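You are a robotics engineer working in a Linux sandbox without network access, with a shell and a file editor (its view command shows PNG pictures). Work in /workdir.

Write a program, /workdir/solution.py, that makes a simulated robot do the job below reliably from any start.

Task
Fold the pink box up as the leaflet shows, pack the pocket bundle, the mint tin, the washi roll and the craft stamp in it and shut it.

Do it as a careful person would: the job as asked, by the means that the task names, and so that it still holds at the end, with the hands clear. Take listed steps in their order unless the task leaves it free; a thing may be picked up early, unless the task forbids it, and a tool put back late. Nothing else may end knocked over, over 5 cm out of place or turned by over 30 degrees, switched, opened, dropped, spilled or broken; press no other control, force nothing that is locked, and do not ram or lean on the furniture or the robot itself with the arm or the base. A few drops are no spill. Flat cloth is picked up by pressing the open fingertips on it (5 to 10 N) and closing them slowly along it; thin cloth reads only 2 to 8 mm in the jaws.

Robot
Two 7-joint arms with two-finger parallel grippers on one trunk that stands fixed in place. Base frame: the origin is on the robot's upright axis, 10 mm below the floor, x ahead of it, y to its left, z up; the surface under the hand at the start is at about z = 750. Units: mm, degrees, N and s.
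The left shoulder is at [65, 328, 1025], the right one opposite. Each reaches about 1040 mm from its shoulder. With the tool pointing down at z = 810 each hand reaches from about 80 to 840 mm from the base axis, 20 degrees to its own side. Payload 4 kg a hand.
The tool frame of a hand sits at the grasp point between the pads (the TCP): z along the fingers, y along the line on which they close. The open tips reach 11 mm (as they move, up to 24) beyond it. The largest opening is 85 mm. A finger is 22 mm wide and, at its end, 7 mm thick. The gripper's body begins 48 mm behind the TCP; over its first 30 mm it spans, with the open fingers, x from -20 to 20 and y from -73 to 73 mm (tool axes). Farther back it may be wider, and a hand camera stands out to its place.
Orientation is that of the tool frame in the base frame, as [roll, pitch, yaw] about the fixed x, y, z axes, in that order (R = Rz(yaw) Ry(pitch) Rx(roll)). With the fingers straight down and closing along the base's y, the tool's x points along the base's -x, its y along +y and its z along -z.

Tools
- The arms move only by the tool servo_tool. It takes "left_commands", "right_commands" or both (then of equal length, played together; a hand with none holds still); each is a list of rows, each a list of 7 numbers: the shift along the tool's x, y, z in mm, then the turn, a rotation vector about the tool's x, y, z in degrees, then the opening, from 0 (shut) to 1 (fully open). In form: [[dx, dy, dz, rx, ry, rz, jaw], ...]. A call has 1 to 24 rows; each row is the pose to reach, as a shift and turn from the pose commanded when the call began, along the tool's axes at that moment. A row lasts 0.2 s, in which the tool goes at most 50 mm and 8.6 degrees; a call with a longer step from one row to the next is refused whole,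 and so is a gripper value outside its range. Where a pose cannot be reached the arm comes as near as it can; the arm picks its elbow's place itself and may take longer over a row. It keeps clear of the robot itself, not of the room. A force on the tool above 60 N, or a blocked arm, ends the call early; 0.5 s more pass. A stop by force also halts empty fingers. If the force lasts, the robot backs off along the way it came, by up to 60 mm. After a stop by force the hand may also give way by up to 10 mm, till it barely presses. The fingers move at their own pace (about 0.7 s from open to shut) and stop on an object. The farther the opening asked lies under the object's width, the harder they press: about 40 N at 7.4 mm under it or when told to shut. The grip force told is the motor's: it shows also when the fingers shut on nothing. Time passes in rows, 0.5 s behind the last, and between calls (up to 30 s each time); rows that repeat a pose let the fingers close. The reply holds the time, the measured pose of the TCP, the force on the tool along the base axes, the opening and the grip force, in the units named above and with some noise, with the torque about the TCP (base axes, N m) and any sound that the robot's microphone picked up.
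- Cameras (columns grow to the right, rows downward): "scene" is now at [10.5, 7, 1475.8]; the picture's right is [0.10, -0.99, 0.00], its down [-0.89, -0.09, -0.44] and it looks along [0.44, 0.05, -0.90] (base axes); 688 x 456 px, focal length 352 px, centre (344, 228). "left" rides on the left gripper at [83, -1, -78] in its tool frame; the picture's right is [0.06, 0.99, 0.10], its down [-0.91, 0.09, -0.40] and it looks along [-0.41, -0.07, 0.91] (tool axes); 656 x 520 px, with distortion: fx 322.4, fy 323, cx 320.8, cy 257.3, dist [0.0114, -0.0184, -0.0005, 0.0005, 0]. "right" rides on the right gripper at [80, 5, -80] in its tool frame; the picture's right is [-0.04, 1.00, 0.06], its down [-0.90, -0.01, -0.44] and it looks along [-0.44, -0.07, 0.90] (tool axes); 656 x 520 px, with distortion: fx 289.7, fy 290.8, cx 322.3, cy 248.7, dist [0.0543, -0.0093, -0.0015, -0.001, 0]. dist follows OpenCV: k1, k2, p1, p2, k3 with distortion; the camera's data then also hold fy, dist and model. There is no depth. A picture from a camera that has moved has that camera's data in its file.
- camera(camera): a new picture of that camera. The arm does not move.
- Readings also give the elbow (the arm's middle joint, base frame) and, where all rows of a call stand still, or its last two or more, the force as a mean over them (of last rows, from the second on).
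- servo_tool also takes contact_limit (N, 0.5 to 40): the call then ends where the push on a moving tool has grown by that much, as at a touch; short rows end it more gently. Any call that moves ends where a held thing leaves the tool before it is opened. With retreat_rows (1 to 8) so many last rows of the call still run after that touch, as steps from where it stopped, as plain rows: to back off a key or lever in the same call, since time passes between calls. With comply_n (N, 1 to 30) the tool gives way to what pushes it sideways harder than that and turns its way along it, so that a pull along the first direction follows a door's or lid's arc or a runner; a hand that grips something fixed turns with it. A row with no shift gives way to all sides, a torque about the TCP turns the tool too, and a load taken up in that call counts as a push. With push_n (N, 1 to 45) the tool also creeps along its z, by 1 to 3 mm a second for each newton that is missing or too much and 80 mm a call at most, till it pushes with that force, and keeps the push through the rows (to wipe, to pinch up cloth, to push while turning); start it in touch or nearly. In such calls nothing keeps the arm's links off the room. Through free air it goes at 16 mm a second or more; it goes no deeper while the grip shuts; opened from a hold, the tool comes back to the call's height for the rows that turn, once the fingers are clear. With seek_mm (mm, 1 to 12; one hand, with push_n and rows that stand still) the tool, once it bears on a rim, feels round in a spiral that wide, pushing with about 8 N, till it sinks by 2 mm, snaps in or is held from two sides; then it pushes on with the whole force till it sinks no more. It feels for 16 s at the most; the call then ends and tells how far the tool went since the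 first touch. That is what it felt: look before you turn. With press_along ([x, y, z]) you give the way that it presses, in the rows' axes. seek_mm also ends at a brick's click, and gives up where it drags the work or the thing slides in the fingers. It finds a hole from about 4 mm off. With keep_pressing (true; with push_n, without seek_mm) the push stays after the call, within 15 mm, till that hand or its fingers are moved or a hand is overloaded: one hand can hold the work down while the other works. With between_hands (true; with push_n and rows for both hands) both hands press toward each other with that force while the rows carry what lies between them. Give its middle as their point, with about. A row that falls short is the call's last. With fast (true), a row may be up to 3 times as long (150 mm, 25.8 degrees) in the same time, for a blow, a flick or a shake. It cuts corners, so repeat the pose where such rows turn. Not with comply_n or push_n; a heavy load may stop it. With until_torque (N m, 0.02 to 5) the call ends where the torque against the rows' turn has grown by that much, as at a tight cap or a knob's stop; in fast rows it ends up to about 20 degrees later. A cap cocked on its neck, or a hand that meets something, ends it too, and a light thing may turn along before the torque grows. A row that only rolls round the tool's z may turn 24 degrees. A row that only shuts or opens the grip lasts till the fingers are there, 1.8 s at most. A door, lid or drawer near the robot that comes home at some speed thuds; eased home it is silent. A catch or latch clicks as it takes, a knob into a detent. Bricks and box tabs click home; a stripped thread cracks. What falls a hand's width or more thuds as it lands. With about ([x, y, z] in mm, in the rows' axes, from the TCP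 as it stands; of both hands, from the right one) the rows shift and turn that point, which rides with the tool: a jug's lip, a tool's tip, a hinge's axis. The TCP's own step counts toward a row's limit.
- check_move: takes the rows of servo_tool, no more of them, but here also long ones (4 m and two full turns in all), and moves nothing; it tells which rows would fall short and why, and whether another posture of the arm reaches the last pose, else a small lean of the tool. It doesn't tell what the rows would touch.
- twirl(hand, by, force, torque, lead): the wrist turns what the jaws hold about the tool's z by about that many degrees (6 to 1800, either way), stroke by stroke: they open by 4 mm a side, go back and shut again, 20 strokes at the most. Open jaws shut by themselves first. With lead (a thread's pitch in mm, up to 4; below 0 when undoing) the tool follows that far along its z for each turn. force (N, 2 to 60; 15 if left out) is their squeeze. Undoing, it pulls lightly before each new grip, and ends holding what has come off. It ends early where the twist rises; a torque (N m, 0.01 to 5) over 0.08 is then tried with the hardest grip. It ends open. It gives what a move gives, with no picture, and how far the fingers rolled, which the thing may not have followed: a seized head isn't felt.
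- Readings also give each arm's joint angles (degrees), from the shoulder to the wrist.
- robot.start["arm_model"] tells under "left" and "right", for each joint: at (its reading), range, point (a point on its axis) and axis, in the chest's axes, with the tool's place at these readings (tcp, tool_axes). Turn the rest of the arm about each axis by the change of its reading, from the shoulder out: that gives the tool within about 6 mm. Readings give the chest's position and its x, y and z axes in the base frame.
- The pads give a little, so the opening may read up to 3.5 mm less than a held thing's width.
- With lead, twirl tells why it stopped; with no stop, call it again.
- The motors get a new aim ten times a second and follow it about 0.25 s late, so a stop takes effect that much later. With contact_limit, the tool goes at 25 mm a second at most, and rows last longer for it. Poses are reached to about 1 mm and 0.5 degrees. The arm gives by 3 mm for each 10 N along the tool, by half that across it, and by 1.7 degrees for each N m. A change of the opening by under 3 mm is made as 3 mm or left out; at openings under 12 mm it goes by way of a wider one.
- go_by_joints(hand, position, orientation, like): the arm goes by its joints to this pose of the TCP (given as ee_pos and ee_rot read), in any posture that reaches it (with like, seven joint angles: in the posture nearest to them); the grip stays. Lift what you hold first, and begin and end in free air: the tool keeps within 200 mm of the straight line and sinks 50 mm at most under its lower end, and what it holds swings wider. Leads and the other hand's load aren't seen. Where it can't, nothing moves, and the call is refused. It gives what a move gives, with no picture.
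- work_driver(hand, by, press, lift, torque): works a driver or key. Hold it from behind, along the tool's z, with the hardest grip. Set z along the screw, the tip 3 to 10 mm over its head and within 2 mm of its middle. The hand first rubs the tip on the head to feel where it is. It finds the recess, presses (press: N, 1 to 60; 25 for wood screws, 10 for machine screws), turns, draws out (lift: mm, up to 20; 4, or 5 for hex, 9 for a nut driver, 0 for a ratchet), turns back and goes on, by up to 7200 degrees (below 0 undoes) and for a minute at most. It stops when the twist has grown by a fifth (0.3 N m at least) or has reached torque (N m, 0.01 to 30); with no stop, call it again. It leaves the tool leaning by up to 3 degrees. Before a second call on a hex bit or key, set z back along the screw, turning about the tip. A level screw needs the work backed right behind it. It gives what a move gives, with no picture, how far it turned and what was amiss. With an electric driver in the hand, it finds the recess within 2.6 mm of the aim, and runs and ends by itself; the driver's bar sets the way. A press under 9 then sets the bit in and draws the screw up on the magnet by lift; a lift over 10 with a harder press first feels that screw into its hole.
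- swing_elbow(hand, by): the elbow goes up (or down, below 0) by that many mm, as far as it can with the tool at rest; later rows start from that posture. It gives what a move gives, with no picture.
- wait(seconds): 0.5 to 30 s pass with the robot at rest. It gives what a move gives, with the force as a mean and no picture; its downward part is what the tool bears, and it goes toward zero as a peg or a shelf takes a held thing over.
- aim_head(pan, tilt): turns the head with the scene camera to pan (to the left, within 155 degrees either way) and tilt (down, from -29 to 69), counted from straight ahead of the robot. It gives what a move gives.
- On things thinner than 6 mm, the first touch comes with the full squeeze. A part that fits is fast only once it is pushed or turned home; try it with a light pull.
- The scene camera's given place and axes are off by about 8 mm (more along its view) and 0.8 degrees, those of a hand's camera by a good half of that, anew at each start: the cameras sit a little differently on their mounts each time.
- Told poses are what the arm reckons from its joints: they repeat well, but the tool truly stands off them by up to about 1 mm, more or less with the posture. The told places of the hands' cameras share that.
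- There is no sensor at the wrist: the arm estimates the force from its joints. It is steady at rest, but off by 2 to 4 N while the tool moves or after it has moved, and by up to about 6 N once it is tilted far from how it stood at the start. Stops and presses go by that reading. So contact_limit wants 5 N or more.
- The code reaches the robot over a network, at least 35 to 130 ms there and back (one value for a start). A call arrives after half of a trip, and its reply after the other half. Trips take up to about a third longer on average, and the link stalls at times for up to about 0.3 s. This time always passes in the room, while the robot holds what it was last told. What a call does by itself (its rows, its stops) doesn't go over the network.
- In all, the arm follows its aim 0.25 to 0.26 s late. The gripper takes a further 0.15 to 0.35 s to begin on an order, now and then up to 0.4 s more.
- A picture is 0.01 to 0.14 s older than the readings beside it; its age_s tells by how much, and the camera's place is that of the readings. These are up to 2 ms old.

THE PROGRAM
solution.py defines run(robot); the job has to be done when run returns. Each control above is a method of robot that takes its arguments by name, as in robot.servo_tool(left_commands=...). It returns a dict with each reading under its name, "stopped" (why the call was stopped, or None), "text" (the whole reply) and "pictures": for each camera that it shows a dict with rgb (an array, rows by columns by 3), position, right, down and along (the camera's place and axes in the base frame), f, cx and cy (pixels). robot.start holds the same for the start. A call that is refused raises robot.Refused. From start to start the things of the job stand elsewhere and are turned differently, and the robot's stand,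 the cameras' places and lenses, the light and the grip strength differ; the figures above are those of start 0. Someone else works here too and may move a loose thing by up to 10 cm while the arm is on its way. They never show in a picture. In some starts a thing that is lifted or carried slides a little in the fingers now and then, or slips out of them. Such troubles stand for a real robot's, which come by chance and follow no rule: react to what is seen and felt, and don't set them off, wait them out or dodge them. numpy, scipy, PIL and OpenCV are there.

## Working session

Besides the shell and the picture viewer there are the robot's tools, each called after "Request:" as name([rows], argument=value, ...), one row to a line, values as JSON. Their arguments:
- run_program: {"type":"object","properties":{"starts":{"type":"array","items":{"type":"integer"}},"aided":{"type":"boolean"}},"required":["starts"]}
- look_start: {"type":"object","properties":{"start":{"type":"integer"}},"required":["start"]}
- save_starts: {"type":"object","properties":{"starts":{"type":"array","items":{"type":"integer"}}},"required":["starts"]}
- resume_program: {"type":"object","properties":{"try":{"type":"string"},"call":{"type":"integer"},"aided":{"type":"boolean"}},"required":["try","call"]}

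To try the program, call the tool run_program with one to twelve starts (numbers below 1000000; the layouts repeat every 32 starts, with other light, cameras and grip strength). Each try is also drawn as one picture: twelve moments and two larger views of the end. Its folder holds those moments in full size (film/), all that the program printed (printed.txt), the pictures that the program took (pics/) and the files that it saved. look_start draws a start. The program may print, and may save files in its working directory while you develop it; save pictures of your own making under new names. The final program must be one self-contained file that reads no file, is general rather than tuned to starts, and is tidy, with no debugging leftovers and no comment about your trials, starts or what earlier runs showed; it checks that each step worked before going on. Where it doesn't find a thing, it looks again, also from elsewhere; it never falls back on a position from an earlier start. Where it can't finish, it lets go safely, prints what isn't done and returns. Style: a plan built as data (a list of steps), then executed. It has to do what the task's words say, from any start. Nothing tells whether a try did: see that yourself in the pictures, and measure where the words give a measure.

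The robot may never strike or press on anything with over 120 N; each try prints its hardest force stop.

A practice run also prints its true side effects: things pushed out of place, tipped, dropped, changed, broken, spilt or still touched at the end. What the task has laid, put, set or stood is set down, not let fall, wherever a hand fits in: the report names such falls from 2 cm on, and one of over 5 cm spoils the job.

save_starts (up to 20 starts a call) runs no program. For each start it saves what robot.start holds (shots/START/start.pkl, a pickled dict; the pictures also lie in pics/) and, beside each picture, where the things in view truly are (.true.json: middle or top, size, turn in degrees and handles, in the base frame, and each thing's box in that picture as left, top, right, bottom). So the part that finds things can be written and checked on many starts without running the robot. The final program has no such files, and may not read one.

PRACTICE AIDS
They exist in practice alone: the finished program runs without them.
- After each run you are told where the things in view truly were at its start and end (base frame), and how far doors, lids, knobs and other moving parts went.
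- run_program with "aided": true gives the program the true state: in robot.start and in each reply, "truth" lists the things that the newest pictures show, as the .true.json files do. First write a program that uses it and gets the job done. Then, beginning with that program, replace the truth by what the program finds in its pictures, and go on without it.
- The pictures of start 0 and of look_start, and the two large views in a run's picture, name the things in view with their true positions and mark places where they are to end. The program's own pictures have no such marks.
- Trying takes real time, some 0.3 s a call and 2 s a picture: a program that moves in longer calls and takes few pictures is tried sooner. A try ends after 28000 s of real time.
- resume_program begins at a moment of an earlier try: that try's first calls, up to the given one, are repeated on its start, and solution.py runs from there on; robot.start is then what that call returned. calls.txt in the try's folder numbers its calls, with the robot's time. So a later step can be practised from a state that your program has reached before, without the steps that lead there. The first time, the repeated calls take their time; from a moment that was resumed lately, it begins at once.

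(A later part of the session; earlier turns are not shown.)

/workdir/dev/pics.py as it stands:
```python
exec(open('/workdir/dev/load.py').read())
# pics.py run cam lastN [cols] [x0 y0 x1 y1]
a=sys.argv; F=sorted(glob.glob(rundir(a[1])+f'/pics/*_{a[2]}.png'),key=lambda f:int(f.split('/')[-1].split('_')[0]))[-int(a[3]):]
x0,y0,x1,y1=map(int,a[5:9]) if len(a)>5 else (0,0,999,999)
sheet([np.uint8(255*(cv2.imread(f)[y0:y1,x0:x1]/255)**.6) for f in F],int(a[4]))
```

```bash
cd /workdir; ls runs | tail -1; dev/L 56 | tail -19 | cut -c1-110; python3 dev/pics.py 56 left 8 4 100 140 560 520
```

```text
056_start1
    .197 l[-1.6,64.8,57.3] F[-2,-0,38] nfe=105 wt=32 fw=93 iw=56 ffe=104 
    .198 l[-1.6,64.5,57.1] F[-2,-2,42] wt=36 iw=52 
    .199 fs=82 wt=47 iw=41 ffe=106 
    .200 l[-0.6,85.4,89.7] F[-2,-2,-1] nfe=84 wt=26 fw=62 iw=38 ffe=84 
    .201 l[-0.5,169.0,119.1] F[-1,-1,-1] nfe=82 wt=24 fw=53 iw=35 
  look #204 t=356 [507,-111,731]2.6 s0.97 e[0.4,-0.8,-0.1,-0.4] front wall=50/53 wall top=35/24 inner wall=26/
done: raise the front wall
== 12 roll_test #204 t=356 [507,-111,731]2.6 s0.97 e[0.4,-0.8,-0.1,-0.4] wall top=35/24 inner wall=26/35
    .205 l[-42.5,158.9,48.9] F[-0,-2,-0] g56.4 
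    .206 l[-42.0,127.5,54.0] F[-3,2,4] g56.8 nfe=85 wt=32 fw=68 iw=40 
    .208 l[-42.5,107.6,58.0] F[-2,0,-1] g56.4 nfe=89 wt=27 fw=88 iw=36 ffe=89 
    .210 l[-42.4,86.8,58.5] F[-1,0,0] g57.8 nfe=94 wt=30 fw=91 ffe=94 
    .212 l[-42.9,70.4,54.2] F[-1,1,3] g58.4 wt=35 iw=46 
    .214 l[-42.0,59.5,42.1] F[-1,1,2] g60.1 nfe=96 wt=39 iw=53 ffe=96 
    .216 l[-41.8,56.1,35.2] F[-4,4,10] g53.1 wt=36 iw=67 
    .218 l[-41.1,59.2,28.6] F[-2,3,10] g51.2 iw=72 
    .220 l[-41.2,61.3,24.1] F[-0,1,12] g52.1 nfe=94 iw=75 ffe=94 
done: t
== end #221 t=374 [507,-111,731]2.6 s0.97 e[0.6,-1.0,-0.1,-0.4] floor=0/0 front wall=50/91 wall top=35/35 inne
```

View /workdir/v/a.png

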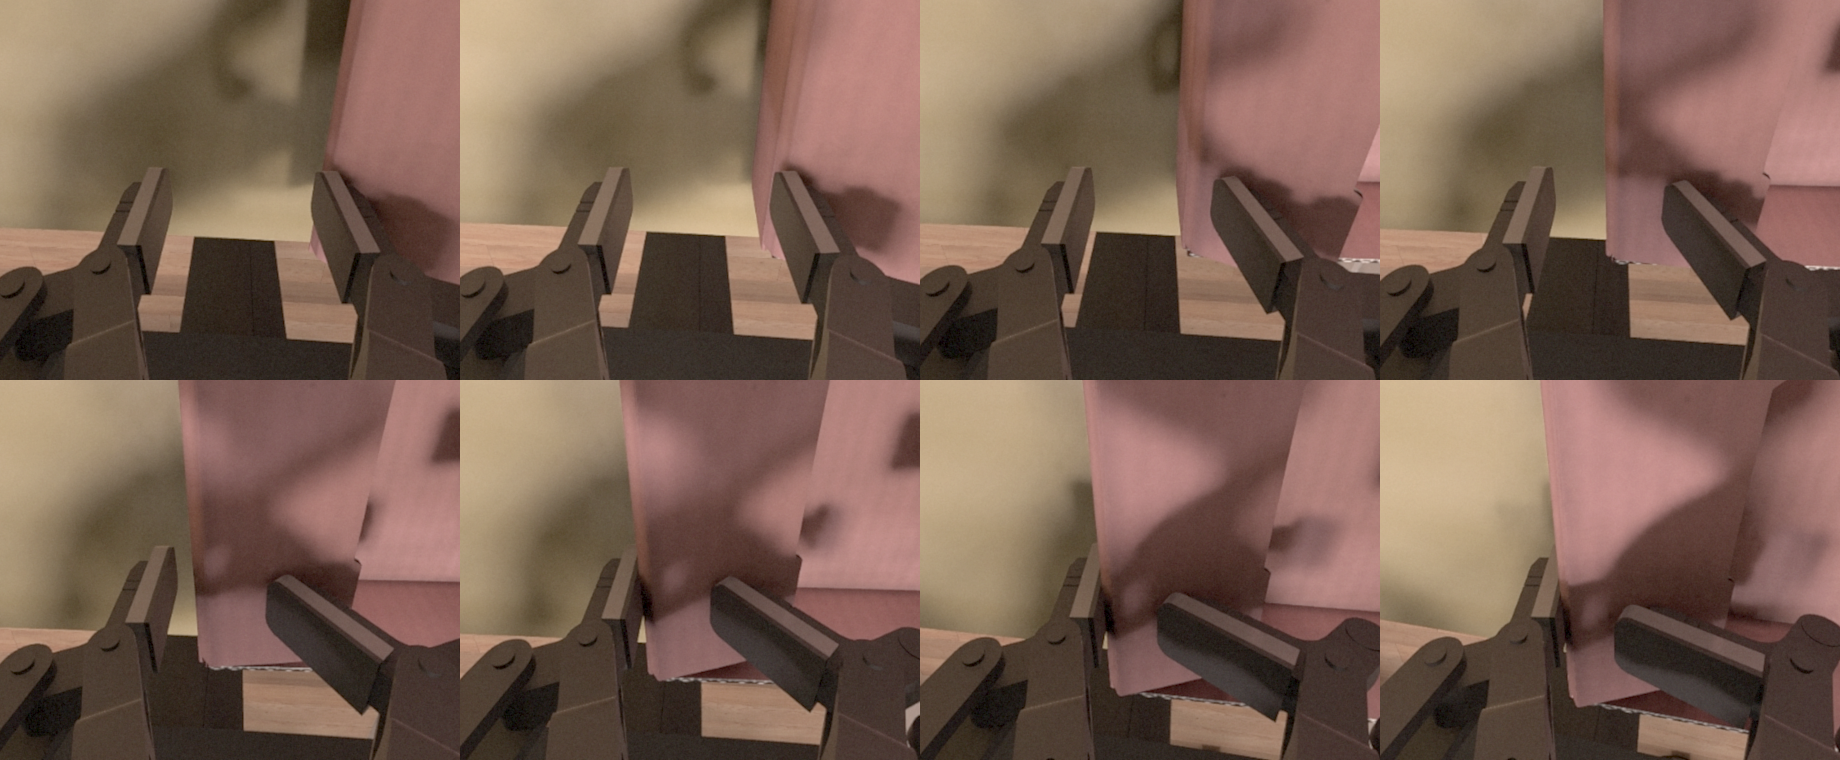

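```bash
cd /workdir && wc -l src/* && cat src/1_model.py src/2_arms.py
```

```text
  136 src/1_model.py
  152 src/2_arms.py
  279 src/3_view.py
  160 src/4_table.py
  237 src/5_job.py
  298 src/6_fold.py
  133 src/7_pack.py
   43 src/8_plan.py
 1438 total
"""Folds the pink mailer box as its leaflet shows, packs the four things in it and shuts it.

One hand pins the card to the table while a fingertip of the other creases a panel past its
spring-back. A hinged model of the box is fitted to the pictures before and after every stroke.

Box frame: origin on the table under the middle of the box's floor, +Y toward the front wall
(the robot's left), +X away from the robot, Z up. Units: mm, degrees, N and s.
"""
from collections import namedtuple
from itertools import product

import cv2
import numpy as np
from scipy.optimize import least_squares
from scipy.spatial.transform import Rotation


class Failed(Exception):
    """A move or a check didn't go as it should."""


# ---------------------------------------------------------------- geometry

X, Y, Z = np.eye(3)


def vec(*values):
    return np.array(values, float)


def sin(degrees):
    return np.sin(np.radians(degrees))


def cos(degrees):
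    return np.cos(np.radians(degrees))


def norm(v):
    return np.linalg.norm(v, axis=-1)


def unit(v):
    return v / np.maximum(norm(v), 1e-9)[..., None]


def turn(rotation_vector):
    return cv2.Rodrigues(np.radians(rotation_vector))[0]


def turn_between(a, b):
    """The rotation vector from axes a to axes b, along a."""
    return np.degrees(Rotation.from_matrix(a.T @ b).as_rotvec())


def span(first, last, step):
    return np.linspace(first, last, int(np.ceil(abs(last - first) / step)) + 1)


def down(yaw=0, lean_x=0, lean_y=0):
    """Axes of a hand that points down, yawed, with its body leaning toward +X and +Y."""
    return turn(vec(-lean_y, lean_x, 0)) @ turn(yaw * Z) @ np.diag([1., -1., -1.])


# ---------------------------------------------------------------- the box

CARD = 3.0
SIDES = {'near': -1, 'far': 1}
Panel = namedtuple('Panel', 'parent hinge out length outline')


def cut_out_blank():
    """The panels as they lie flat. Each outline begins and ends on the panel's hinge."""
    def mirrored(*half):
        return list(half) + [(-x, y) for x, y in reversed(half)]

    table = {
        'floor': (None, (0, 0), (0, 1), 76.5, mirrored((81.5, -76.6), (81.5, 76.5))),
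        'front wall': ('floor', (0, 76.5), (0, 1), 49.1, mirrored((81.5, 76.5), (81.5, 125.6))),
        'wall top': ('front wall', (0, 125.6), (0, 1), 6.8, mirrored((78, 125.6), (78, 132.4))),
        'inner wall': ('wall top', (0, 132.4), (0, 1), 47, mirrored((78, 132.4), (76.2, 178.8))),
        'back wall': ('floor', (0, -76.6), (0, -1), 49.1, mirrored((81.5, -76.6), (81.5, -125.7))),
        'lid': ('back wall', (0, -125.7), (0, -1), 143.3, mirrored((77.2, -125.7), (77.2, -269))),
        'flap': ('lid', (0, -269), (0, -1), 41, mirrored((72, -269), (61, -310))),
    }
    for side, s in SIDES.items():
        def on_side(*points):
            return [(s * x, y) for x, y in points]

        table[side + ' side'] = ('floor', (s * 81.5, 0), (s, 0), 49,
                                 on_side((81.5, -73.3), (130.5, -73.3), (130.5, 73.3), (81.5, 73.3)))
        table[side + ' front ear'] = (side + ' side', (s * 106, 73.3), (0, 1), 58.7,
                                      on_side((84, 73.3), (84, 132.6), (118.5, 132.6), (128.6, 112), (128.6, 73.3)))
        table[side + ' back ear'] = (side + ' side', (s * 106, -73.3), (0, -1), 55.7,
                                     on_side((84, -73.3), (84, -129.7), (118.7, -129.7), (128.6, -110), (128.6, -73.3)))
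        table[side + ' wing'] = ('lid', (s * 77.2, -200), (s, 0), 41,
                                 on_side((77.2, -131), (91, -136.5), (101.5, -146.5), (110, -160), (118.2, -180),
                                         (118.2, -248), (77.2, -263)))
    return {name: Panel(parent, vec(*hinge, CARD / 2), vec(*out, 0), length, np.array(outline, float))
            for name, (parent, hinge, out, length, outline) in table.items()}


PANELS = cut_out_blank()


class Box:
    """Where the box lies and how far each of its panels is folded."""

    def __init__(self, origin=(0, 0, 0), yaw=0.0, angles=None):
        self.origin = vec(*origin)
        self.yaw = yaw
        self.angles = {**dict.fromkeys(PANELS, 0.0), **(angles or {})}

    @property
    def axes(self):
        return turn(self.yaw * Z)

    def to_base(self, points):
        return self.origin + np.asarray(points, float) @ self.axes.T

    def from_base(self, points):
        return (np.asarray(points, float) - self.origin) @ self.axes

    def folded(self, angles):
        return Box(self.origin, self.yaw, {**self.angles, **angles})

    def frames(self):
        """For each panel, the axes and the shift that take the flat blank's points to the base frame."""
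        frames = {}
        for name, panel in PANELS.items():
            axes, shift = frames[panel.parent] if panel.parent else (self.axes, self.origin)
            fold = turn(vec(panel.out[1], -panel.out[0], 0) * self.angles[name])
            frames[name] = axes @ fold, shift + axes @ (panel.hinge - fold @ panel.hinge)
        return frames


# ---------------------------------------------------------------- the arms

HANDS = {'left': 1, 'right': -1}
OTHER = {'left': 'right', 'right': 'left'}
WIDEST = 85.0
FINGER = 11.0                 # half the width of a fingertip
ELBOW_UP = [0, 20, 0, 90, 0, 70, 0]

# A waypoint in the box frame: the middle between the fingertips, the hand's axes, the opening,
# the force to bear there, the longest row on the way and the least number of rows.
Way = namedtuple('Way', 'tip axes gap force stride rows', defaults=(None, None, None, (0, 0, 0), None, 1))


def tip_reach(gap):
    """How far the fingertips stand beyond the TCP at this opening."""
    return np.sqrt(57.5 ** 2 - (np.clip(gap, 0, WIDEST) / 2 - 5.7) ** 2) - 33.2


class Arms:
    """Moves the fingertips along waypoints, and bears forces through the give of the arms."""

    def __init__(self, robot, box):
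        self.robot = robot
        self.box = box
        self.reading = robot.start
        self.model = robot.start['arm_model']
        self.aim = {hand: (*self.pose(hand), min(self.gap(hand), WIDEST)) for hand in HANDS}
        self.carrying = None          # the waypoint at which a held thing was picked up

    def pose(self, hand):
        axes = Rotation.from_euler('xyz', self.reading[hand + '_ee_rot'], degrees=True).as_matrix()
        return vec(*self.reading[hand + '_ee_pos']), axes

    def gap(self, hand):
        return self.reading[hand + '_finger_gap']

    def grips(self, hand):
        return self.reading[hand + '_finger_force'] > 8 and self.gap(hand) > 10

    def tip(self, hand):
        tcp, axes = self.pose(hand)
        return self.box.from_base(tcp + axes[:, 2] * tip_reach(self.gap(hand)))

    def force(self, hand):
        return vec(*self.reading[hand + '_force']) @ self.box.axes

    def joints(self, hand):
        """A point on each joint's axis and that axis, in the base frame."""
        model = self.model[hand]
        axes, shift = np.array(self.reading['chest axes']).T, vec(*self.reading['chest position'])
        points, directions = [], []
        for point, axis, at, now in zip(model['point'], model['axis'], model['at'],
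                                        self.reading[hand + '_joint angles']):
            point, axis = vec(*point), unit(vec(*axis))
            points.append(axes @ point + shift)
            directions.append(axes @ axis)
            bend = turn(axis * (now - at))
            shift, axes = shift + axes @ (point - bend @ point), axes @ bend
        return np.array(points), np.array(directions)

    def give(self, hand):
        """The matrix of how far the fingertips yield to a force (mm/N, base axes)."""
        points, directions = self.joints(hand)
        tcp, axes = self.pose(hand)
        along = axes[:, 2]
        jacobian = np.cross(directions, tcp + 24 * along - points).T / 1000
        in_joints = jacobian @ np.diag([1.1] * 4 + [1.5] * 3) @ jacobian.T
        return in_joints + 0.15 * np.eye(3) + 0.16 * np.outer(along, along)

    def stretch(self, hand, tip, axes=down()):
        """The distance from the shoulder to the wrist with the fingertips at this place."""
        return norm(self.box.to_base(vec(*tip) - 310 * axes[:, 2]) - self.joints(hand)[0][1])

    def rows(self, hand, ways, stride=45):
        give, frame = self.give(hand), self.box.axes
        tcp, axes, gap = self.aim[hand]
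        rows = []
        for way in ways:
            way = way if isinstance(way, Way) else Way(way)
            next_axes = axes if way.axes is None else frame @ way.axes
            gap = gap if way.gap is None else way.gap
            next_tcp = tcp if way.tip is None else (
                self.box.to_base(way.tip) - next_axes[:, 2] * tip_reach(gap) + give @ frame @ way.force)
            swing = turn_between(axes, next_axes)
            count = int(np.ceil(max(way.rows, norm(next_tcp - tcp) / (way.stride or stride), norm(swing) / 8)))
            rows += [(tcp + (next_tcp - tcp) * k / count, axes @ turn(swing * k / count), gap)
                     for k in range(1, count + 1)]
            tcp, axes = next_tcp, next_axes
        return rows

    def play(self, rows, **options):
        """Plays rows for one hand or both. Tells whether they ended early at a touch."""
        while any(rows.values()):
            count = min(24, max(map(len, rows.values())))
            commands = {}
            for hand, own in rows.items():
                tcp, axes, _ = self.aim[hand]
                part = (own + (own[-1:] or [self.aim[hand]]) * count)[:count]
                commands[hand + '_commands'] = [
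                    vec(*(p - tcp) @ axes, *turn_between(axes, a), gap / WIDEST).tolist() for p, a, gap in part]
                self.aim[hand] = part[-1]
            self.reading = self.robot.servo_tool(**commands, **options)
            text, stopped = self.reading['text'], self.reading['stopped']
            if stopped and 'held thing left' in text and not self.carrying:
                # Card that slides between the jaws is no loss: both hands go on from that row.
                count = int(text.split('stopped in row ')[1].split()[0].strip(':')) - 1
                rows = {hand: rows.get(hand) or [self.aim[hand]] * (count + 1) for hand in HANDS}
                self.resync()
            elif stopped:
                self.resync()
                if 'contact_limit' in options and 'held thing left' not in text:
                    return True
                raise Failed(f'a move was stopped ({stopped})')
            elif 'short' in text:
                self.resync(rows)
                raise Failed('an arm fell short of its aim')
            rows = {hand: own[count:] for hand, own in rows.items()}
        return False

    def resync(self, hands=HANDS):
        for hand in hands:
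            self.aim[hand] = *self.pose(hand), self.aim[hand][2]

    def go(self, hand, *ways, stride=45, **options):
        return self.play({hand: self.rows(hand, ways, stride)}, **options)

    def go_both(self, left, right):
        self.play({'left': self.rows('left', left), 'right': self.rows('right', right)})

    def way_up(self, hand, height):
        """Takes the load off the hand, then rises straight to this height."""
        tip = self.tip(hand)
        return [Way(tip, stride=8), Way(vec(tip[0], tip[1], max(height, tip[2])))]

    def rise(self, hand, height=90):
        self.go(hand, *self.way_up(hand, height))

    def hop(self, hand, tip, axes=down(), height=90, gap=0):
        """Up, across at this height, and down to the place."""
        height = max(height, tip[2])
        self.go(hand, *self.way_up(hand, height), Way((tip[0], tip[1], height), axes, gap), Way(tip, stride=30))

    def wait(self, seconds):
        self.reading = self.robot.wait(seconds=seconds)

    def unwind(self, hand, position):
        """Brings the arm to its elbow-up posture, with the fingers down and the camera ahead."""
        self.reading = self.robot.go_by_joints(hand=hand, position=list(position), orientation=[180, 0, 0],
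                                               like=ELBOW_UP)
        self.resync([hand])
```

```bash
cd /workdir && cat src/5_job.py
```

```text
# ---------------------------------------------------------------- looking, holding and sliding

PARK = vec(380, 370, 1070)
CROSSING = 72                 # height of the fingertips that takes a held thing over the walls


class Job:
    """The robot with all that it has found out so far."""

    def __init__(self, robot):
        self.robot = robot
        self.box = Box((480, -150, 745))
        self.arms = Arms(robot, self.box)
        self.mounts = {camera: np.zeros(6) for camera in MOUNT_SLACK}
        self.views = []
        self.loose = []               # panels that may have left the table
        self.table = None
        self.spots = []               # rough places of things, from the head's camera
        self.things = {}              # things as a hand's camera last saw them
        self.unpacked = list(KINDS)
        self.pinned = None

    def view(self, camera):
        picture = self.robot.camera(camera=camera)['pictures'][camera]
        return View(camera, picture, robot_balls(self.arms, camera), self.mounts[camera])

    def believe(self, box):
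        self.box.origin, self.box.yaw, self.box.angles = box.origin, box.yaw, box.angles

    def expect(self, angles):
        """Notes about where a stroke has left these panels."""
        self.box.angles.update(angles)
        self.loose += [name for name in angles if name not in self.loose]

    def fix(self, *panels):
        """Notes that these panels are locked square."""
        self.box.angles.update(dict.fromkeys(panels, 90))
        self.loose = [name for name in self.loose if name not in panels]

    def look(self, *panels, cameras=('scene', 'left', 'right')):
        """Brings the box's place and folds up to date. The named panels may stand at any angle."""
        self.expect({name: self.box.angles[name] for name in panels})
        self.views = views = [self.view(camera) for camera in cameras]

        def settle(box):
            box = fit_box(views, box, self.loose, (12, 5))
            for name in panels:
                box = scan_hinge(views, box, name, span(-30 if 'ear' in name else 0, 126, 3))
            return fit_box(views, box, self.loose, (5, 2))

        box = settle(self.box)
        if support(views, box) < 0.75:
            moved = settle(search_box(views[0], self.box, 160, range(-60, 61, 3)))
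            box = max(box, moved, key=lambda box: support(views, box))
        if support(views, box) < 0.5:
            raise Failed("the box isn't seen")
        self.believe(box)
        return [box.angles[name] for name in panels]

    def survey(self):
        """With both hands out of the way, looks over the box, the table and the things on it."""
        self.pinned = None
        self.arms.go_both(*[self.arms.way_up(hand, 130) + [Way(self.box.from_base(PARK * (1, side, 1)),
                                                               down(-self.box.yaw))]
                            for hand, side in HANDS.items()])
        self.look(cameras=('scene',))
        self.table = survey_table(self.views[0], self.box)
        self.spots = spot_things(self.views[0], self.box, self.table, self.unpacked)

    def stand_by(self, hand, y=None, height=110):
        """Takes a hand off the work to its own side."""
        if self.pinned and self.pinned[0] == hand:
            self.pinned = None
        y = 240 * HANDS[hand] if y is None else y
        self.arms.hop(hand, (np.clip(self.arms.tip(hand)[0], -40, 40), y, height))

    def hover(self, hand, spot, axes, gap=0):
        """Brings a hand over a spot of the box, and follows the box if it has moved meanwhile."""
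        for _ in range(3):
            self.arms.hop(hand, spot, axes, CROSSING, gap)
            self.look(cameras=('scene', hand))
            if norm((self.arms.tip(hand) - spot)[:2]) < 15:
                break
        self.arms.go(hand, Way(spot, axes))

    def pin(self, hand, x, y, axes, force, pull=(0, 0)):
        """Presses the card to the table with shut fingers, already pulling against the other hand's push."""
        arms, spot = self.arms, vec(x, y, CARD)
        if self.pinned == (hand, x, y) and arms.force(hand)[2] > force / 2:
            return
        if norm(arms.tip(OTHER[hand]) - spot) < 230 or self.pinned and self.pinned[0] != hand:
            self.stand_by(OTHER[hand], y - 210 * HANDS[hand])
        self.pinned = None
        self.hover(hand, spot + 80 * Z, axes)
        arms.go(hand, Way(spot + 7 * Z, stride=25), Way(spot, stride=4),
                Way(spot, force=-0.6 * force * Z, stride=5), Way(spot, force=(*pull, -force), stride=5))
        if abs(arms.tip(hand)[2] - CARD) > 5 or arms.force(hand)[2] < force / 2:
            raise Failed("the card isn't pinned")
        self.pinned = hand, x, y

    def check_pin(self):
        hand, x, y = self.pinned
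        if norm(self.arms.tip(hand)[:2] - (x, y)) > 12:
            raise Failed('the box slid under the pinning hand')

    def let_go(self):
        """Puts back what is being carried and lifts both hands off the work, as far as that goes."""
        arms, self.pinned = self.arms, None
        for hand in sorted(HANDS, key=lambda hand: arms.force(hand)[2]):
            try:
                if hand == 'left' and arms.carrying:
                    origin, arms.carrying = arms.carrying, None
                    if arms.grips(hand):
                        arms.hop(hand, origin.tip + 20 * Z, origin.axes, CROSSING, gap=None)
                        arms.go(hand, origin, stride=4, contact_limit=8)
                if arms.gap(hand) > 1.5:
                    arms.go(hand, Way(gap=min(WIDEST, arms.gap(hand) + 10), rows=5))
                arms.rise(hand, 130)
            except (Failed, self.robot.Refused) as trouble:
                print(f'lifting the {hand} hand: {trouble}')


def park_arms(job):
    """Both arms go elbow-up, out of the head's view of the table."""
    arms = job.arms
    for hand, side in HANDS.items():
        park = PARK * (1, side, 1)
        try:
            arms.go(hand, job.box.from_base(park))
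        except Failed:
            pass                      # the way by the joints gets round a joint's end
        arms.unwind(hand, park)
    job.robot.aim_head(pan=-8, tilt=55)


def find_blank(job):
    for pan, tilt in ((-25, 50), (15, 50), (-8, 42), (-8, 55)):
        job.views = [job.view('scene')]
        box = fit_box(job.views, search_box(job.views[0], job.box, 400, range(-180, 180, 4)), height_slack=10)
        if agreement(job.views, box).sum() > 110:
            job.believe(box)
            return job.survey()
        job.robot.aim_head(pan=pan, tilt=tilt)
    raise Failed("the flat box isn't seen")


def work_place(job, side, y_work, y_front, y_best, room_near, room_far):
    """Where the box should lie, and whether it lies well enough already.

    The fingers need table beside the near panel and room before the leaflet beside the far one,
    both at y_work; where not both fit, the given side comes first. The things stay beyond y_front.
    """
    box, table = job.box, job.table
    frame = Box(box.origin, table.yaw)
    goal = frame.from_base((450, y_best, box.origin[2]))
    things = frame.from_base(np.reshape([point for _, point in job.spots], (-1, 3)))
    leftmost = things[things[:, 1] > 0, 1].min(initial=np.inf) - 34 - y_front
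    goal[1] = min(goal[1], leftmost - 5)
    edge = frame.from_base(table.edge)[0]
    behind = frame.from_base(table.behind)
    low = edge + room_near
    high = behind[abs(behind[:, 1] - goal[1] - y_work) < 90, 0].min(initial=1000) - room_far
    if high - low < 16:
        low = low if side == 'near' else max(high - 16, edge + 90)
        high = low + 16
    margin = min((high - low) / 2, 14)
    goal[0] = np.clip(goal[0], low + margin, high - margin)
    good = (low < -y_work * sin(box.yaw - table.yaw) < high and abs(goal[0]) < 30
            and leftmost > -8 and abs(goal[1]) < 25 and abs(box.yaw - table.yaw) < 5)
    return Box(frame.to_base(goal), table.yaw), good


def touch_card(job, hand, x, y):
    """Lowers the shut fingers on flat card and so learns the table's height."""
    arms = job.arms
    arms.hop(hand, (x, y, 28))
    if not arms.go(hand, (x, y, -30), stride=3, contact_limit=7):
        raise Failed("the card isn't felt")
    for _ in range(5):
        arms.go(hand, Way((x, y, arms.tip(hand)[2]), force=-9 * Z, rows=3))
        if arms.force(hand)[2] > 4:
            job.box.origin[2] += arms.tip(hand)[2] - CARD
            return
    raise Failed("the card isn't felt")


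def slide_blank(job, side):
    """Drags the blank under a fingertip of each hand to where both can work on it."""
    arms, box = job.arms, job.box
    for _ in range(7):
        goal, good = work_place(job, side, 0, 210, -90, 150, 212)
        if good:
            return
        # The fingers slip a little on the card, so they go farther than it should.
        swing, shift = 1.15 * np.clip(goal.yaw - box.yaw, -50, 50), 1.1 * box.from_base(goal.origin)
        grips = {'left': (vec(-30, 155, CARD), down(0, -10, 18)),
                 'right': (vec(np.clip(swing, -30, 40), -170, CARD), down())}
        touch_card(job, 'right', *grips['right'][0][:2])
        arms.hop('left', grips['left'][0] + 7 * Z, grips['left'][1])
        strokes = []
        for grip, axes in grips.values():
            force = 4 * unit(turn(swing * Z) @ grip + shift - grip) - 10 * Z
            strokes.append([Way(grip, force=-10 * Z, rows=4)] + [
                Way(turn(part * swing * Z) @ grip + part * shift, turn(part * swing * Z) @ axes, force=force)
                for part in span(0, 1, 10 / (3 * abs(swing) + norm(shift)))])
        arms.go_both(*strokes)
        job.believe(Box((*goal.origin[:2], box.origin[2]), box.yaw + swing / 1.15, box.angles))
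        job.survey()
    raise Failed("the blank doesn't follow the fingers")


def calibrate_cameras(job):
    """Finds the cameras' errors from pictures of the flat blank, with the table's height known by touch."""
    arms, views, heights = job.arms, [], []
    for hand, side in HANDS.items():
        touch_card(job, hand, 0, 50 * side)
        heights.append(job.box.origin[2])
        for x, height, yaw in ((0, 90, 80), (0, 90, -80), (-50, 170, 0)):
            arms.hop(hand, (x, 50 * side, height), down(yaw * side))
            views.append(job.view(hand))
        arms.go(hand, job.box.from_base(PARK * (1, side, 1)))
    job.box.origin[2] = np.mean(heights)
    mounts = {camera: mount.copy() for camera, mount in job.mounts.items()}
    job.look(cameras=('scene',))
    scene, = job.views
    box = max((fit_box(views[2::3], Box(job.box.origin + 20 * way, job.box.yaw), reaches=(30, 15, 5))
               for way in (X, Y, -X, -Y)), key=lambda box: support(views, box))
    box = fit_box(views, box, reaches=(12, 6, 3, 2), mounts=mounts)
    mounts['scene'][:3] += (box.origin - job.box.origin) @ scene.axes
    box = fit_box(views + [scene], box, reaches=(10, 4, 2), mounts=mounts)
    if min(support([view], box) for view in views + [scene]) < 0.7:
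        raise Failed("the cameras don't agree")
    job.mounts = mounts
    job.believe(box)
    job.survey()
```

```bash
cd /workdir && cat src/6_fold.py
```

```text
# ---------------------------------------------------------------- folding

def lift_edge(job, hand, hinge, out, length, axes, force, lift, top):
    """Starts a flat panel: a fingertip pushes on its cut toward the hinge and rubs it upward."""
    arms = job.arms

    def at(reach, height=0.0):
        return hinge + out * (reach + FINGER) + height * Z

    arms.hop(hand, at(length + 6, 4), axes, 70)
    arms.go(hand, at(length + 5, -0.5), Way(at(length), force=-2 * Z), stride=4)
    felt = length
    for _ in range(4):
        arms.go(hand, Way(at(felt), force=-force * out - 2 * Z), stride=4)
        guess, felt = felt, (arms.tip(hand) - hinge) @ out - FINGER
        if guess - felt < 1.2:
            break
    if abs(felt - length) > 7:
        raise Failed("the card's edge isn't felt")
    ways = []
    for angle in span(0, top, 150 / length):
        along, normal = out * cos(angle) + Z * sin(angle), Z * cos(angle) - out * sin(angle)
        ways.append(Way(at(felt - length) + length * along, force=lift * min(1, angle / 14) * normal - force * along))
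    arms.go(hand, *ways)
    arms.go(hand, at(length * cos(top) + 3, length * sin(top) + 5), at(length + 6, length * sin(top)), stride=12)


def fold_over(job, hand, hinge, out, length, axes, now, top, hold):
    """Pushes a started panel from outside over to the top angle, and lets it spring back."""
    arms = job.arms

    def at(angle):
        if angle <= 90:
            reach, height = length * cos(angle), max(1.5, length * sin(angle) - 13)
        else:
            reach, height = (length - 13) * cos(angle), 1.5 + (length - 13) * sin(angle) - 1.5 * cos(angle)
        return hinge + out * (reach + 1.5 * sin(angle) + FINGER) + height * Z

    first = np.clip(now - 25, 15, 60)
    arms.hop(hand, at(first) + 7 * out + 0.5 * Z, axes, 70)
    arms.go(hand, *[Way(at(angle), force=-4 * out) for angle in span(first, 90, 7.5)],
            *[Way(at(angle), force=5.6 * (Z * cos(angle) - out * sin(angle))) for angle in span(90, top, 10)[1:]])
    arms.wait(hold)
    arms.go(hand, *[at(angle) for angle in span(top, 55, 20)])


Crease = namedtuple('Crease', 'least first hold force lift')
CREASES = {
    'side': Crease(84, 148, 10, 19, 4.5),
    'wing': Crease(91, 162, 4, 18, 4.7),
    'flap': Crease(70, 133, 2, 17, 5.3),      # stays springy: its rub keeps the lid shut
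}


def crease(job, name, hand, y=0):
    """Folds a side, a wing or the flap till it rests at its angle."""
    panel, want = PANELS[name], CREASES[name.split()[-1]]
    hinge, out = panel.hinge * (1, 1, 0) + y * Y, panel.out
    axes = down(90 * out[1])
    top = None
    for attempt in range(7):
        job.arms.hop(hand, hinge + 25 * out + 90 * Z, axes)
        angle, = job.look(name)
        job.check_pin()
        if angle >= want.least:
            return
        if angle < 16:
            lift_edge(job, hand, hinge, out, panel.length, axes, want.force + min(attempt, 2) * 2, want.lift, 48)
            job.expect({name: 25})
        else:
            top = want.first if top is None else min(176, top + min(15, (want.least + 4 - angle) / 0.65))
            fold_over(job, hand, hinge, out, panel.length, axes, angle, top, want.hold)
            job.expect({name: 0.58 * top, **{ear: -15 for ear, p in PANELS.items() if p.parent == name}})
    raise Failed(f"the {name} doesn't stay up")


def fold_side(job, side):
    sign = SIDES[side]
    holder = 'left' if side == 'far' else 'right'
    job.pin(holder, -25 * sign, 35 * sign, down(0, -5 * sign, 20 * sign), 34, (8 * sign, 0))
    crease(job, side + ' side', OTHER[holder], -5 * sign)


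def fold_ear(job, side, end):
    """Swings an ear in round its upright hinge, far enough to rest square."""
    arms, name = job.arms, f'{side} {end} ear'
    sx, sy = SIDES[side], 1 if end == 'front' else -1
    hand = 'left' if end == 'front' else 'right'
    job.pin(OTHER[hand], 0, -40 * sy, down(0, 0, -20 * sy), 32)
    hinge = vec(81.5 * sx, 73.5 * sy, 7)
    axes = down(0, np.clip((280 - arms.stretch(hand, hinge + vec(38 * sx, 30 * sy, 0))) / 5, 0, 14))

    def at(angle):
        along, normal = vec(-sx * sin(angle), sy * cos(angle), 0), vec(sx * cos(angle), sy * sin(angle), 0)
        return Way(hinge + 42 * along + (1.5 + abs(normal) @ (FINGER, 12, 0)) * normal, force=-2 * normal)

    for top in (146, 156, 166, None):
        arms.hop(hand, (40 * sx - 20, 120 * sy, 90))
        angle, = job.look(name)
        job.check_pin()
        if angle > 76:
            return
        if top:
            first = min(angle - 15, 40)
            arms.hop(hand, at(first).tip, axes, 75)
            arms.go(hand, *map(at, span(first, top, 10)))
            arms.wait(3)
            arms.go(hand, *map(at, span(top, 65, 20)))
            job.expect({name: 87})
    raise Failed(f"the {name} doesn't stay in")


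def raise_front_wall(job):
    """Starts the inner wall, stands the front wall up by pushing on it, and creases the wall's top."""
    arms, axes = job.arms, down(-90)
    job.pin('right', 0, -45, down(0, 0, -22), 36, (0, 5))
    for attempt in range(4):
        arms.hop('left', (12, 190, 110), axes)
        started, = job.look('inner wall')
        job.check_pin()
        if started > 11:
            break
        lift_edge(job, 'left', vec(12, 128.6, 0), Y, 50.8, axes, 17 + attempt * 2, 4.5, 54)
    else:
        raise Failed("the inner wall doesn't come off the table")

    def at(angle):
        radius = np.interp(angle, (0, 10, 30, 60), (101, 97, 87, 84))
        leaning = down(-90, 0, np.interp(angle, (0, 20, 50, 90), (0, 20, 20, 0)))
        corner = vec(12, 76.5 + radius * cos(angle) + 1.5 * sin(angle), 1 + radius * sin(angle))
        return Way(corner - FINGER * leaning[:, 0], leaning, force=-np.interp(angle, (0, 40), (4, 2)) * Y)

    arms.hop('left', (12, 196, 2), axes)
    arms.go('left', at(0)._replace(stride=4), *map(at, [*range(3, 20, 3), 22, 26, *range(30, 91, 5)]))
    arms.go('left', *[Way((0, y + FINGER, z), force=(0, -inward, -downward), rows=4) for y, z, inward, downward in (
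        (70, 72, 5, 2), (65, 63, 7, 6), (62, 57, 5, 14), (61, 52, 4, 25), (61, 52, 4, 32))], stride=3)
    arms.wait(5)
    arms.go('left', (0, 73, 57), (0, 77, 70), (0, 86, 90), stride=6)
    arms.hop('left', (0, 170, 120), axes)
    job.expect({'front wall': 54, 'wall top': 45, 'inner wall': 27})
    if job.look('front wall', 'wall top')[0] < 35:
        raise Failed("the front wall doesn't stay up")


def roll_wall_over(job):
    """One finger hooks the inner wall down over the ears, and the jaws squeeze its tabs into their slots."""
    arms = job.arms
    job.pin('right', 0, -45, down(0, 0, -22), 36)

    def at(y, z, gap, lean=0, press=0, rows=1):
        axes = down(0, 0, -lean)
        return Way(vec(-42, y, z) - axes[:, 1] * gap / 2, axes, gap, -press * Z, rows=rows)

    arms.hop('left', at(132, 50, 56).tip, height=105, gap=56)
    arms.go('left', *[at(y, z, 56, press=2) for y, z in ((100, 54), (80, 60), (60, 60), (43, 55), (33, 42))], stride=6)
    clicks = 0
    for y, z, gap, lean in ((33, 31, 47, 0), (38, 21, 42, 4), (45, 14, 37, 8), (53, 12, 30, 8), (59, 12, 24, 8),
                            (64, 12, 19.5, 8), (68.3, 12, 15.5, 8), (70, 13, 9, 2.5)):
        arms.go('left', at(y, z, gap, lean, rows=4))
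        clicks += arms.reading['text'].count('click')
        if arms.force('left')[2] > 15:
            raise Failed('the inner wall jams')
    arms.go('left', at(70, 13, 9, 2.5, press=10, rows=5))
    clicks += arms.reading['text'].count('click')
    arms.go('left', at(64, 13, 21, 2.5, rows=6))
    arms.hop('left', (0, 140, 110), down(-90))
    job.expect({'front wall': 90, 'wall top': 85, 'inner wall': 95, 'near front ear': 90, 'far front ear': 90})
    if job.look('front wall')[0] < 82:
        raise Failed("the tabs haven't caught")
    arms.hop('left', (0, 73, 60), down(-90), 80)
    arms.go('left', Way((0, 73, 52), force=-30 * Z), stride=3)
    arms.wait(3)
    arms.rise('left')
    job.fix('front wall', 'wall top', 'inner wall', 'near front ear', 'far front ear', 'near side', 'far side')


def slide_tray(job, side):
    """Cages the front wall between the left fingers and draws the lid into both hands' reach."""
    arms, box = job.arms, job.box
    for _ in range(5):
        job.survey()
        goal, good = work_place(job, side, -200, 120, 20, 138, 200)
        if good:
            return
        grip = vec(0, 73, 27)
        job.hover('left', grip + 70 * Z, down(), 30)
        arms.go('left', Way(grip, stride=25), Way(grip, gap=13, rows=4))
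        arms.go('left', Way(box.from_base(goal.to_base(grip)), down(goal.yaw - box.yaw), rows=4), stride=10)
        arms.go('left', Way(gap=30, rows=4))
        job.believe(Box(goal.origin, goal.yaw, box.angles))
    raise Failed("the box doesn't follow the fingers")


def fold_wing(job, side):
    sign = SIDES[side]
    holder = 'left' if side == 'far' else 'right'
    job.pin(holder, -27 * sign, -205 + 25 * sign, down(0, -4 - 4 * sign, 23 * sign), 26, (7 * sign, 0))
    crease(job, side + ' wing', OTHER[holder], -5)


def fold_flap(job):
    job.pin('left', 0, -175, down(0, 0, 25), 26, (0, -7))
    crease(job, 'flap', 'right')


LID_LOOKOUT = (-20, -300, 170)


def on_lid(x, along, inward, wall, lid):
    """The point so far along the lid and inside it, with the back wall and the lid folded by these angles."""
    slope = wall + lid
    return PANELS['back wall'].hinge + vec(x, -49.1 * cos(wall) - along * cos(slope) + inward * sin(slope),
                                           49.1 * sin(wall) + along * sin(slope) + inward * cos(slope))


def behind_lid(wall, lid, force=1.2, backing=1):
    """A right fingertip against the lid's outside. As the lid comes over, the other one stands behind the wall."""
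    slope = wall + lid
    yaw, lean, gap, along = (np.interp(slope, (30, 70, 100, 125, 145, 180), values) for values in (
        (-90, -90, 0, 0, 0, 0), (48, 43, 43, 43, 43, 8), (0, 0, 0, 76, 76, 76), (108, 108, 95, 72, 70.4, 77.4)))
    axes = down(yaw, 0, -lean)
    normal = vec(0, sin(slope), cos(slope))
    finger = on_lid(0, along, -1.5 - abs(normal @ axes) @ (FINGER, 3.5, 0), wall, lid)
    return Way(finger + axes[:, 1] * (gap / 2 + 3.5), axes, gap, force * normal + backing * min(1, lid / 40) * Y)


def raise_back_wall(job):
    """Lifts the lid by a wing, then pushes it from below till the back wall is creased."""
    arms = job.arms
    job.pin('left', 0, 15, down(90, 0, 18), 22)
    sign = -1 if job.box.origin[0] > 450 else 1

    def at_wing(wall, x=77, gap=0, rows=1):
        return Way(on_lid(sign * x, 58, 20, wall, 0), down(-90, 0, wall - 42), gap, rows=rows)

    for _ in range(5):
        arms.hop('right', LID_LOOKOUT)
        wall, = job.look('back wall')
        job.check_pin()
        if wall > 36:
            return
        if wall < 14:
            arms.go('right', Way(on_lid(sign * 85, 110, 70, wall, 0), down(-90, 0, wall - 42), 50),
                    at_wing(wall, 85, 50, 4), at_wing(wall, 81, 20, 3), at_wing(wall, rows=6))
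            arms.go('right', *map(at_wing, span(wall, 52, 4)))
            arms.wait(3)
            arms.go('right', *map(at_wing, span(52, 22, 7)), at_wing(22, 82, 50, 5),
                    Way(on_lid(sign * 82, 70, 70, 22, 0), stride=20))
            job.expect({'back wall': 21})
        else:
            arms.go('right', Way((0, -295, 50), down(-90, 0, -45)), behind_lid(14, 0, 0)._replace(stride=15))
            arms.go('right', *[behind_lid(angle, 0) for angle in span(14, 90, 5)],
                    *[behind_lid(90, angle) for angle in (5, 10, 15)])
            arms.wait(8)
            arms.go('right', *[behind_lid(angle, 0, 0) for angle in span(90, 30, 8)], (0, -290, 90))
            job.expect({'back wall': 43})
            job.box.angles['lid'] = 3
    raise Failed("the back wall doesn't stay up")


def shut_lid(job):
    """The right hand swings the lid over while the left stops the box and then guides the flap inside."""
    arms, axes = job.arms, down(90, 0, 17)
    corner = FINGER * axes[:, 0]

    def on_flap(lid, flap):
        return Way(on_lid(0, 144.8 + 19 * cos(flap), 19 * sin(flap), 90, lid) + corner, force=-4 * Y)

    job.pinned = None
    arms.hop('right', LID_LOOKOUT, height=210)
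    arms.hop('left', vec(0, 90, 100) + corner, axes)
    wall, = job.look('back wall')
    first = max(14, wall - 14)
    arms.go('left', vec(0, 90, 100) + corner, vec(0, 90, 42) + corner, Way(vec(0, 78, 42) + corner, stride=5))
    arms.go('right', Way((0, -295, 70), down(-90, 0, -45)), behind_lid(first, 0, 0)._replace(stride=20))
    arms.go('right', *[behind_lid(angle, 0) for angle in span(first, 90, 5)],
            *[behind_lid(90, angle, 2) for angle in span(0, 58, 2.5)])
    arms.go('left', (0, 100, 42), (0, 100, 108))
    for flap in (114, 120, 126):
        arms.go_both([on_flap(58, 65), on_flap(58, flap)._replace(stride=4)], [behind_lid(90, 58, 3, 2)])
        angles = span(58, 78, 2)
        arms.go_both([on_flap(angle, flap) for angle in angles], [behind_lid(90, angle, 3, 3) for angle in angles])
        if arms.force('right')[2] < 12:
            break
        arms.go_both([on_flap(58, flap)._replace(rows=6)], [behind_lid(90, angle) for angle in span(78, 58, 4)])
    else:
        raise Failed("the flap doesn't go in")
    arms.go('left', (0, 105, 66), (0, 150, 120))
    arms.go('right', *[behind_lid(90, angle, 6) for angle in span(78, 92, 2)])
    arms.wait(10)
    arms.go('right', behind_lid(90, 80, 0, -6))
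    arms.hop('right', (-20, -130, 190))
    job.expect({'back wall': 88, 'lid': 91, 'flap': 88})
    lid, = job.look('lid')
    if lid + job.box.angles['back wall'] < 174:
        raise Failed("the lid doesn't stay shut")
```

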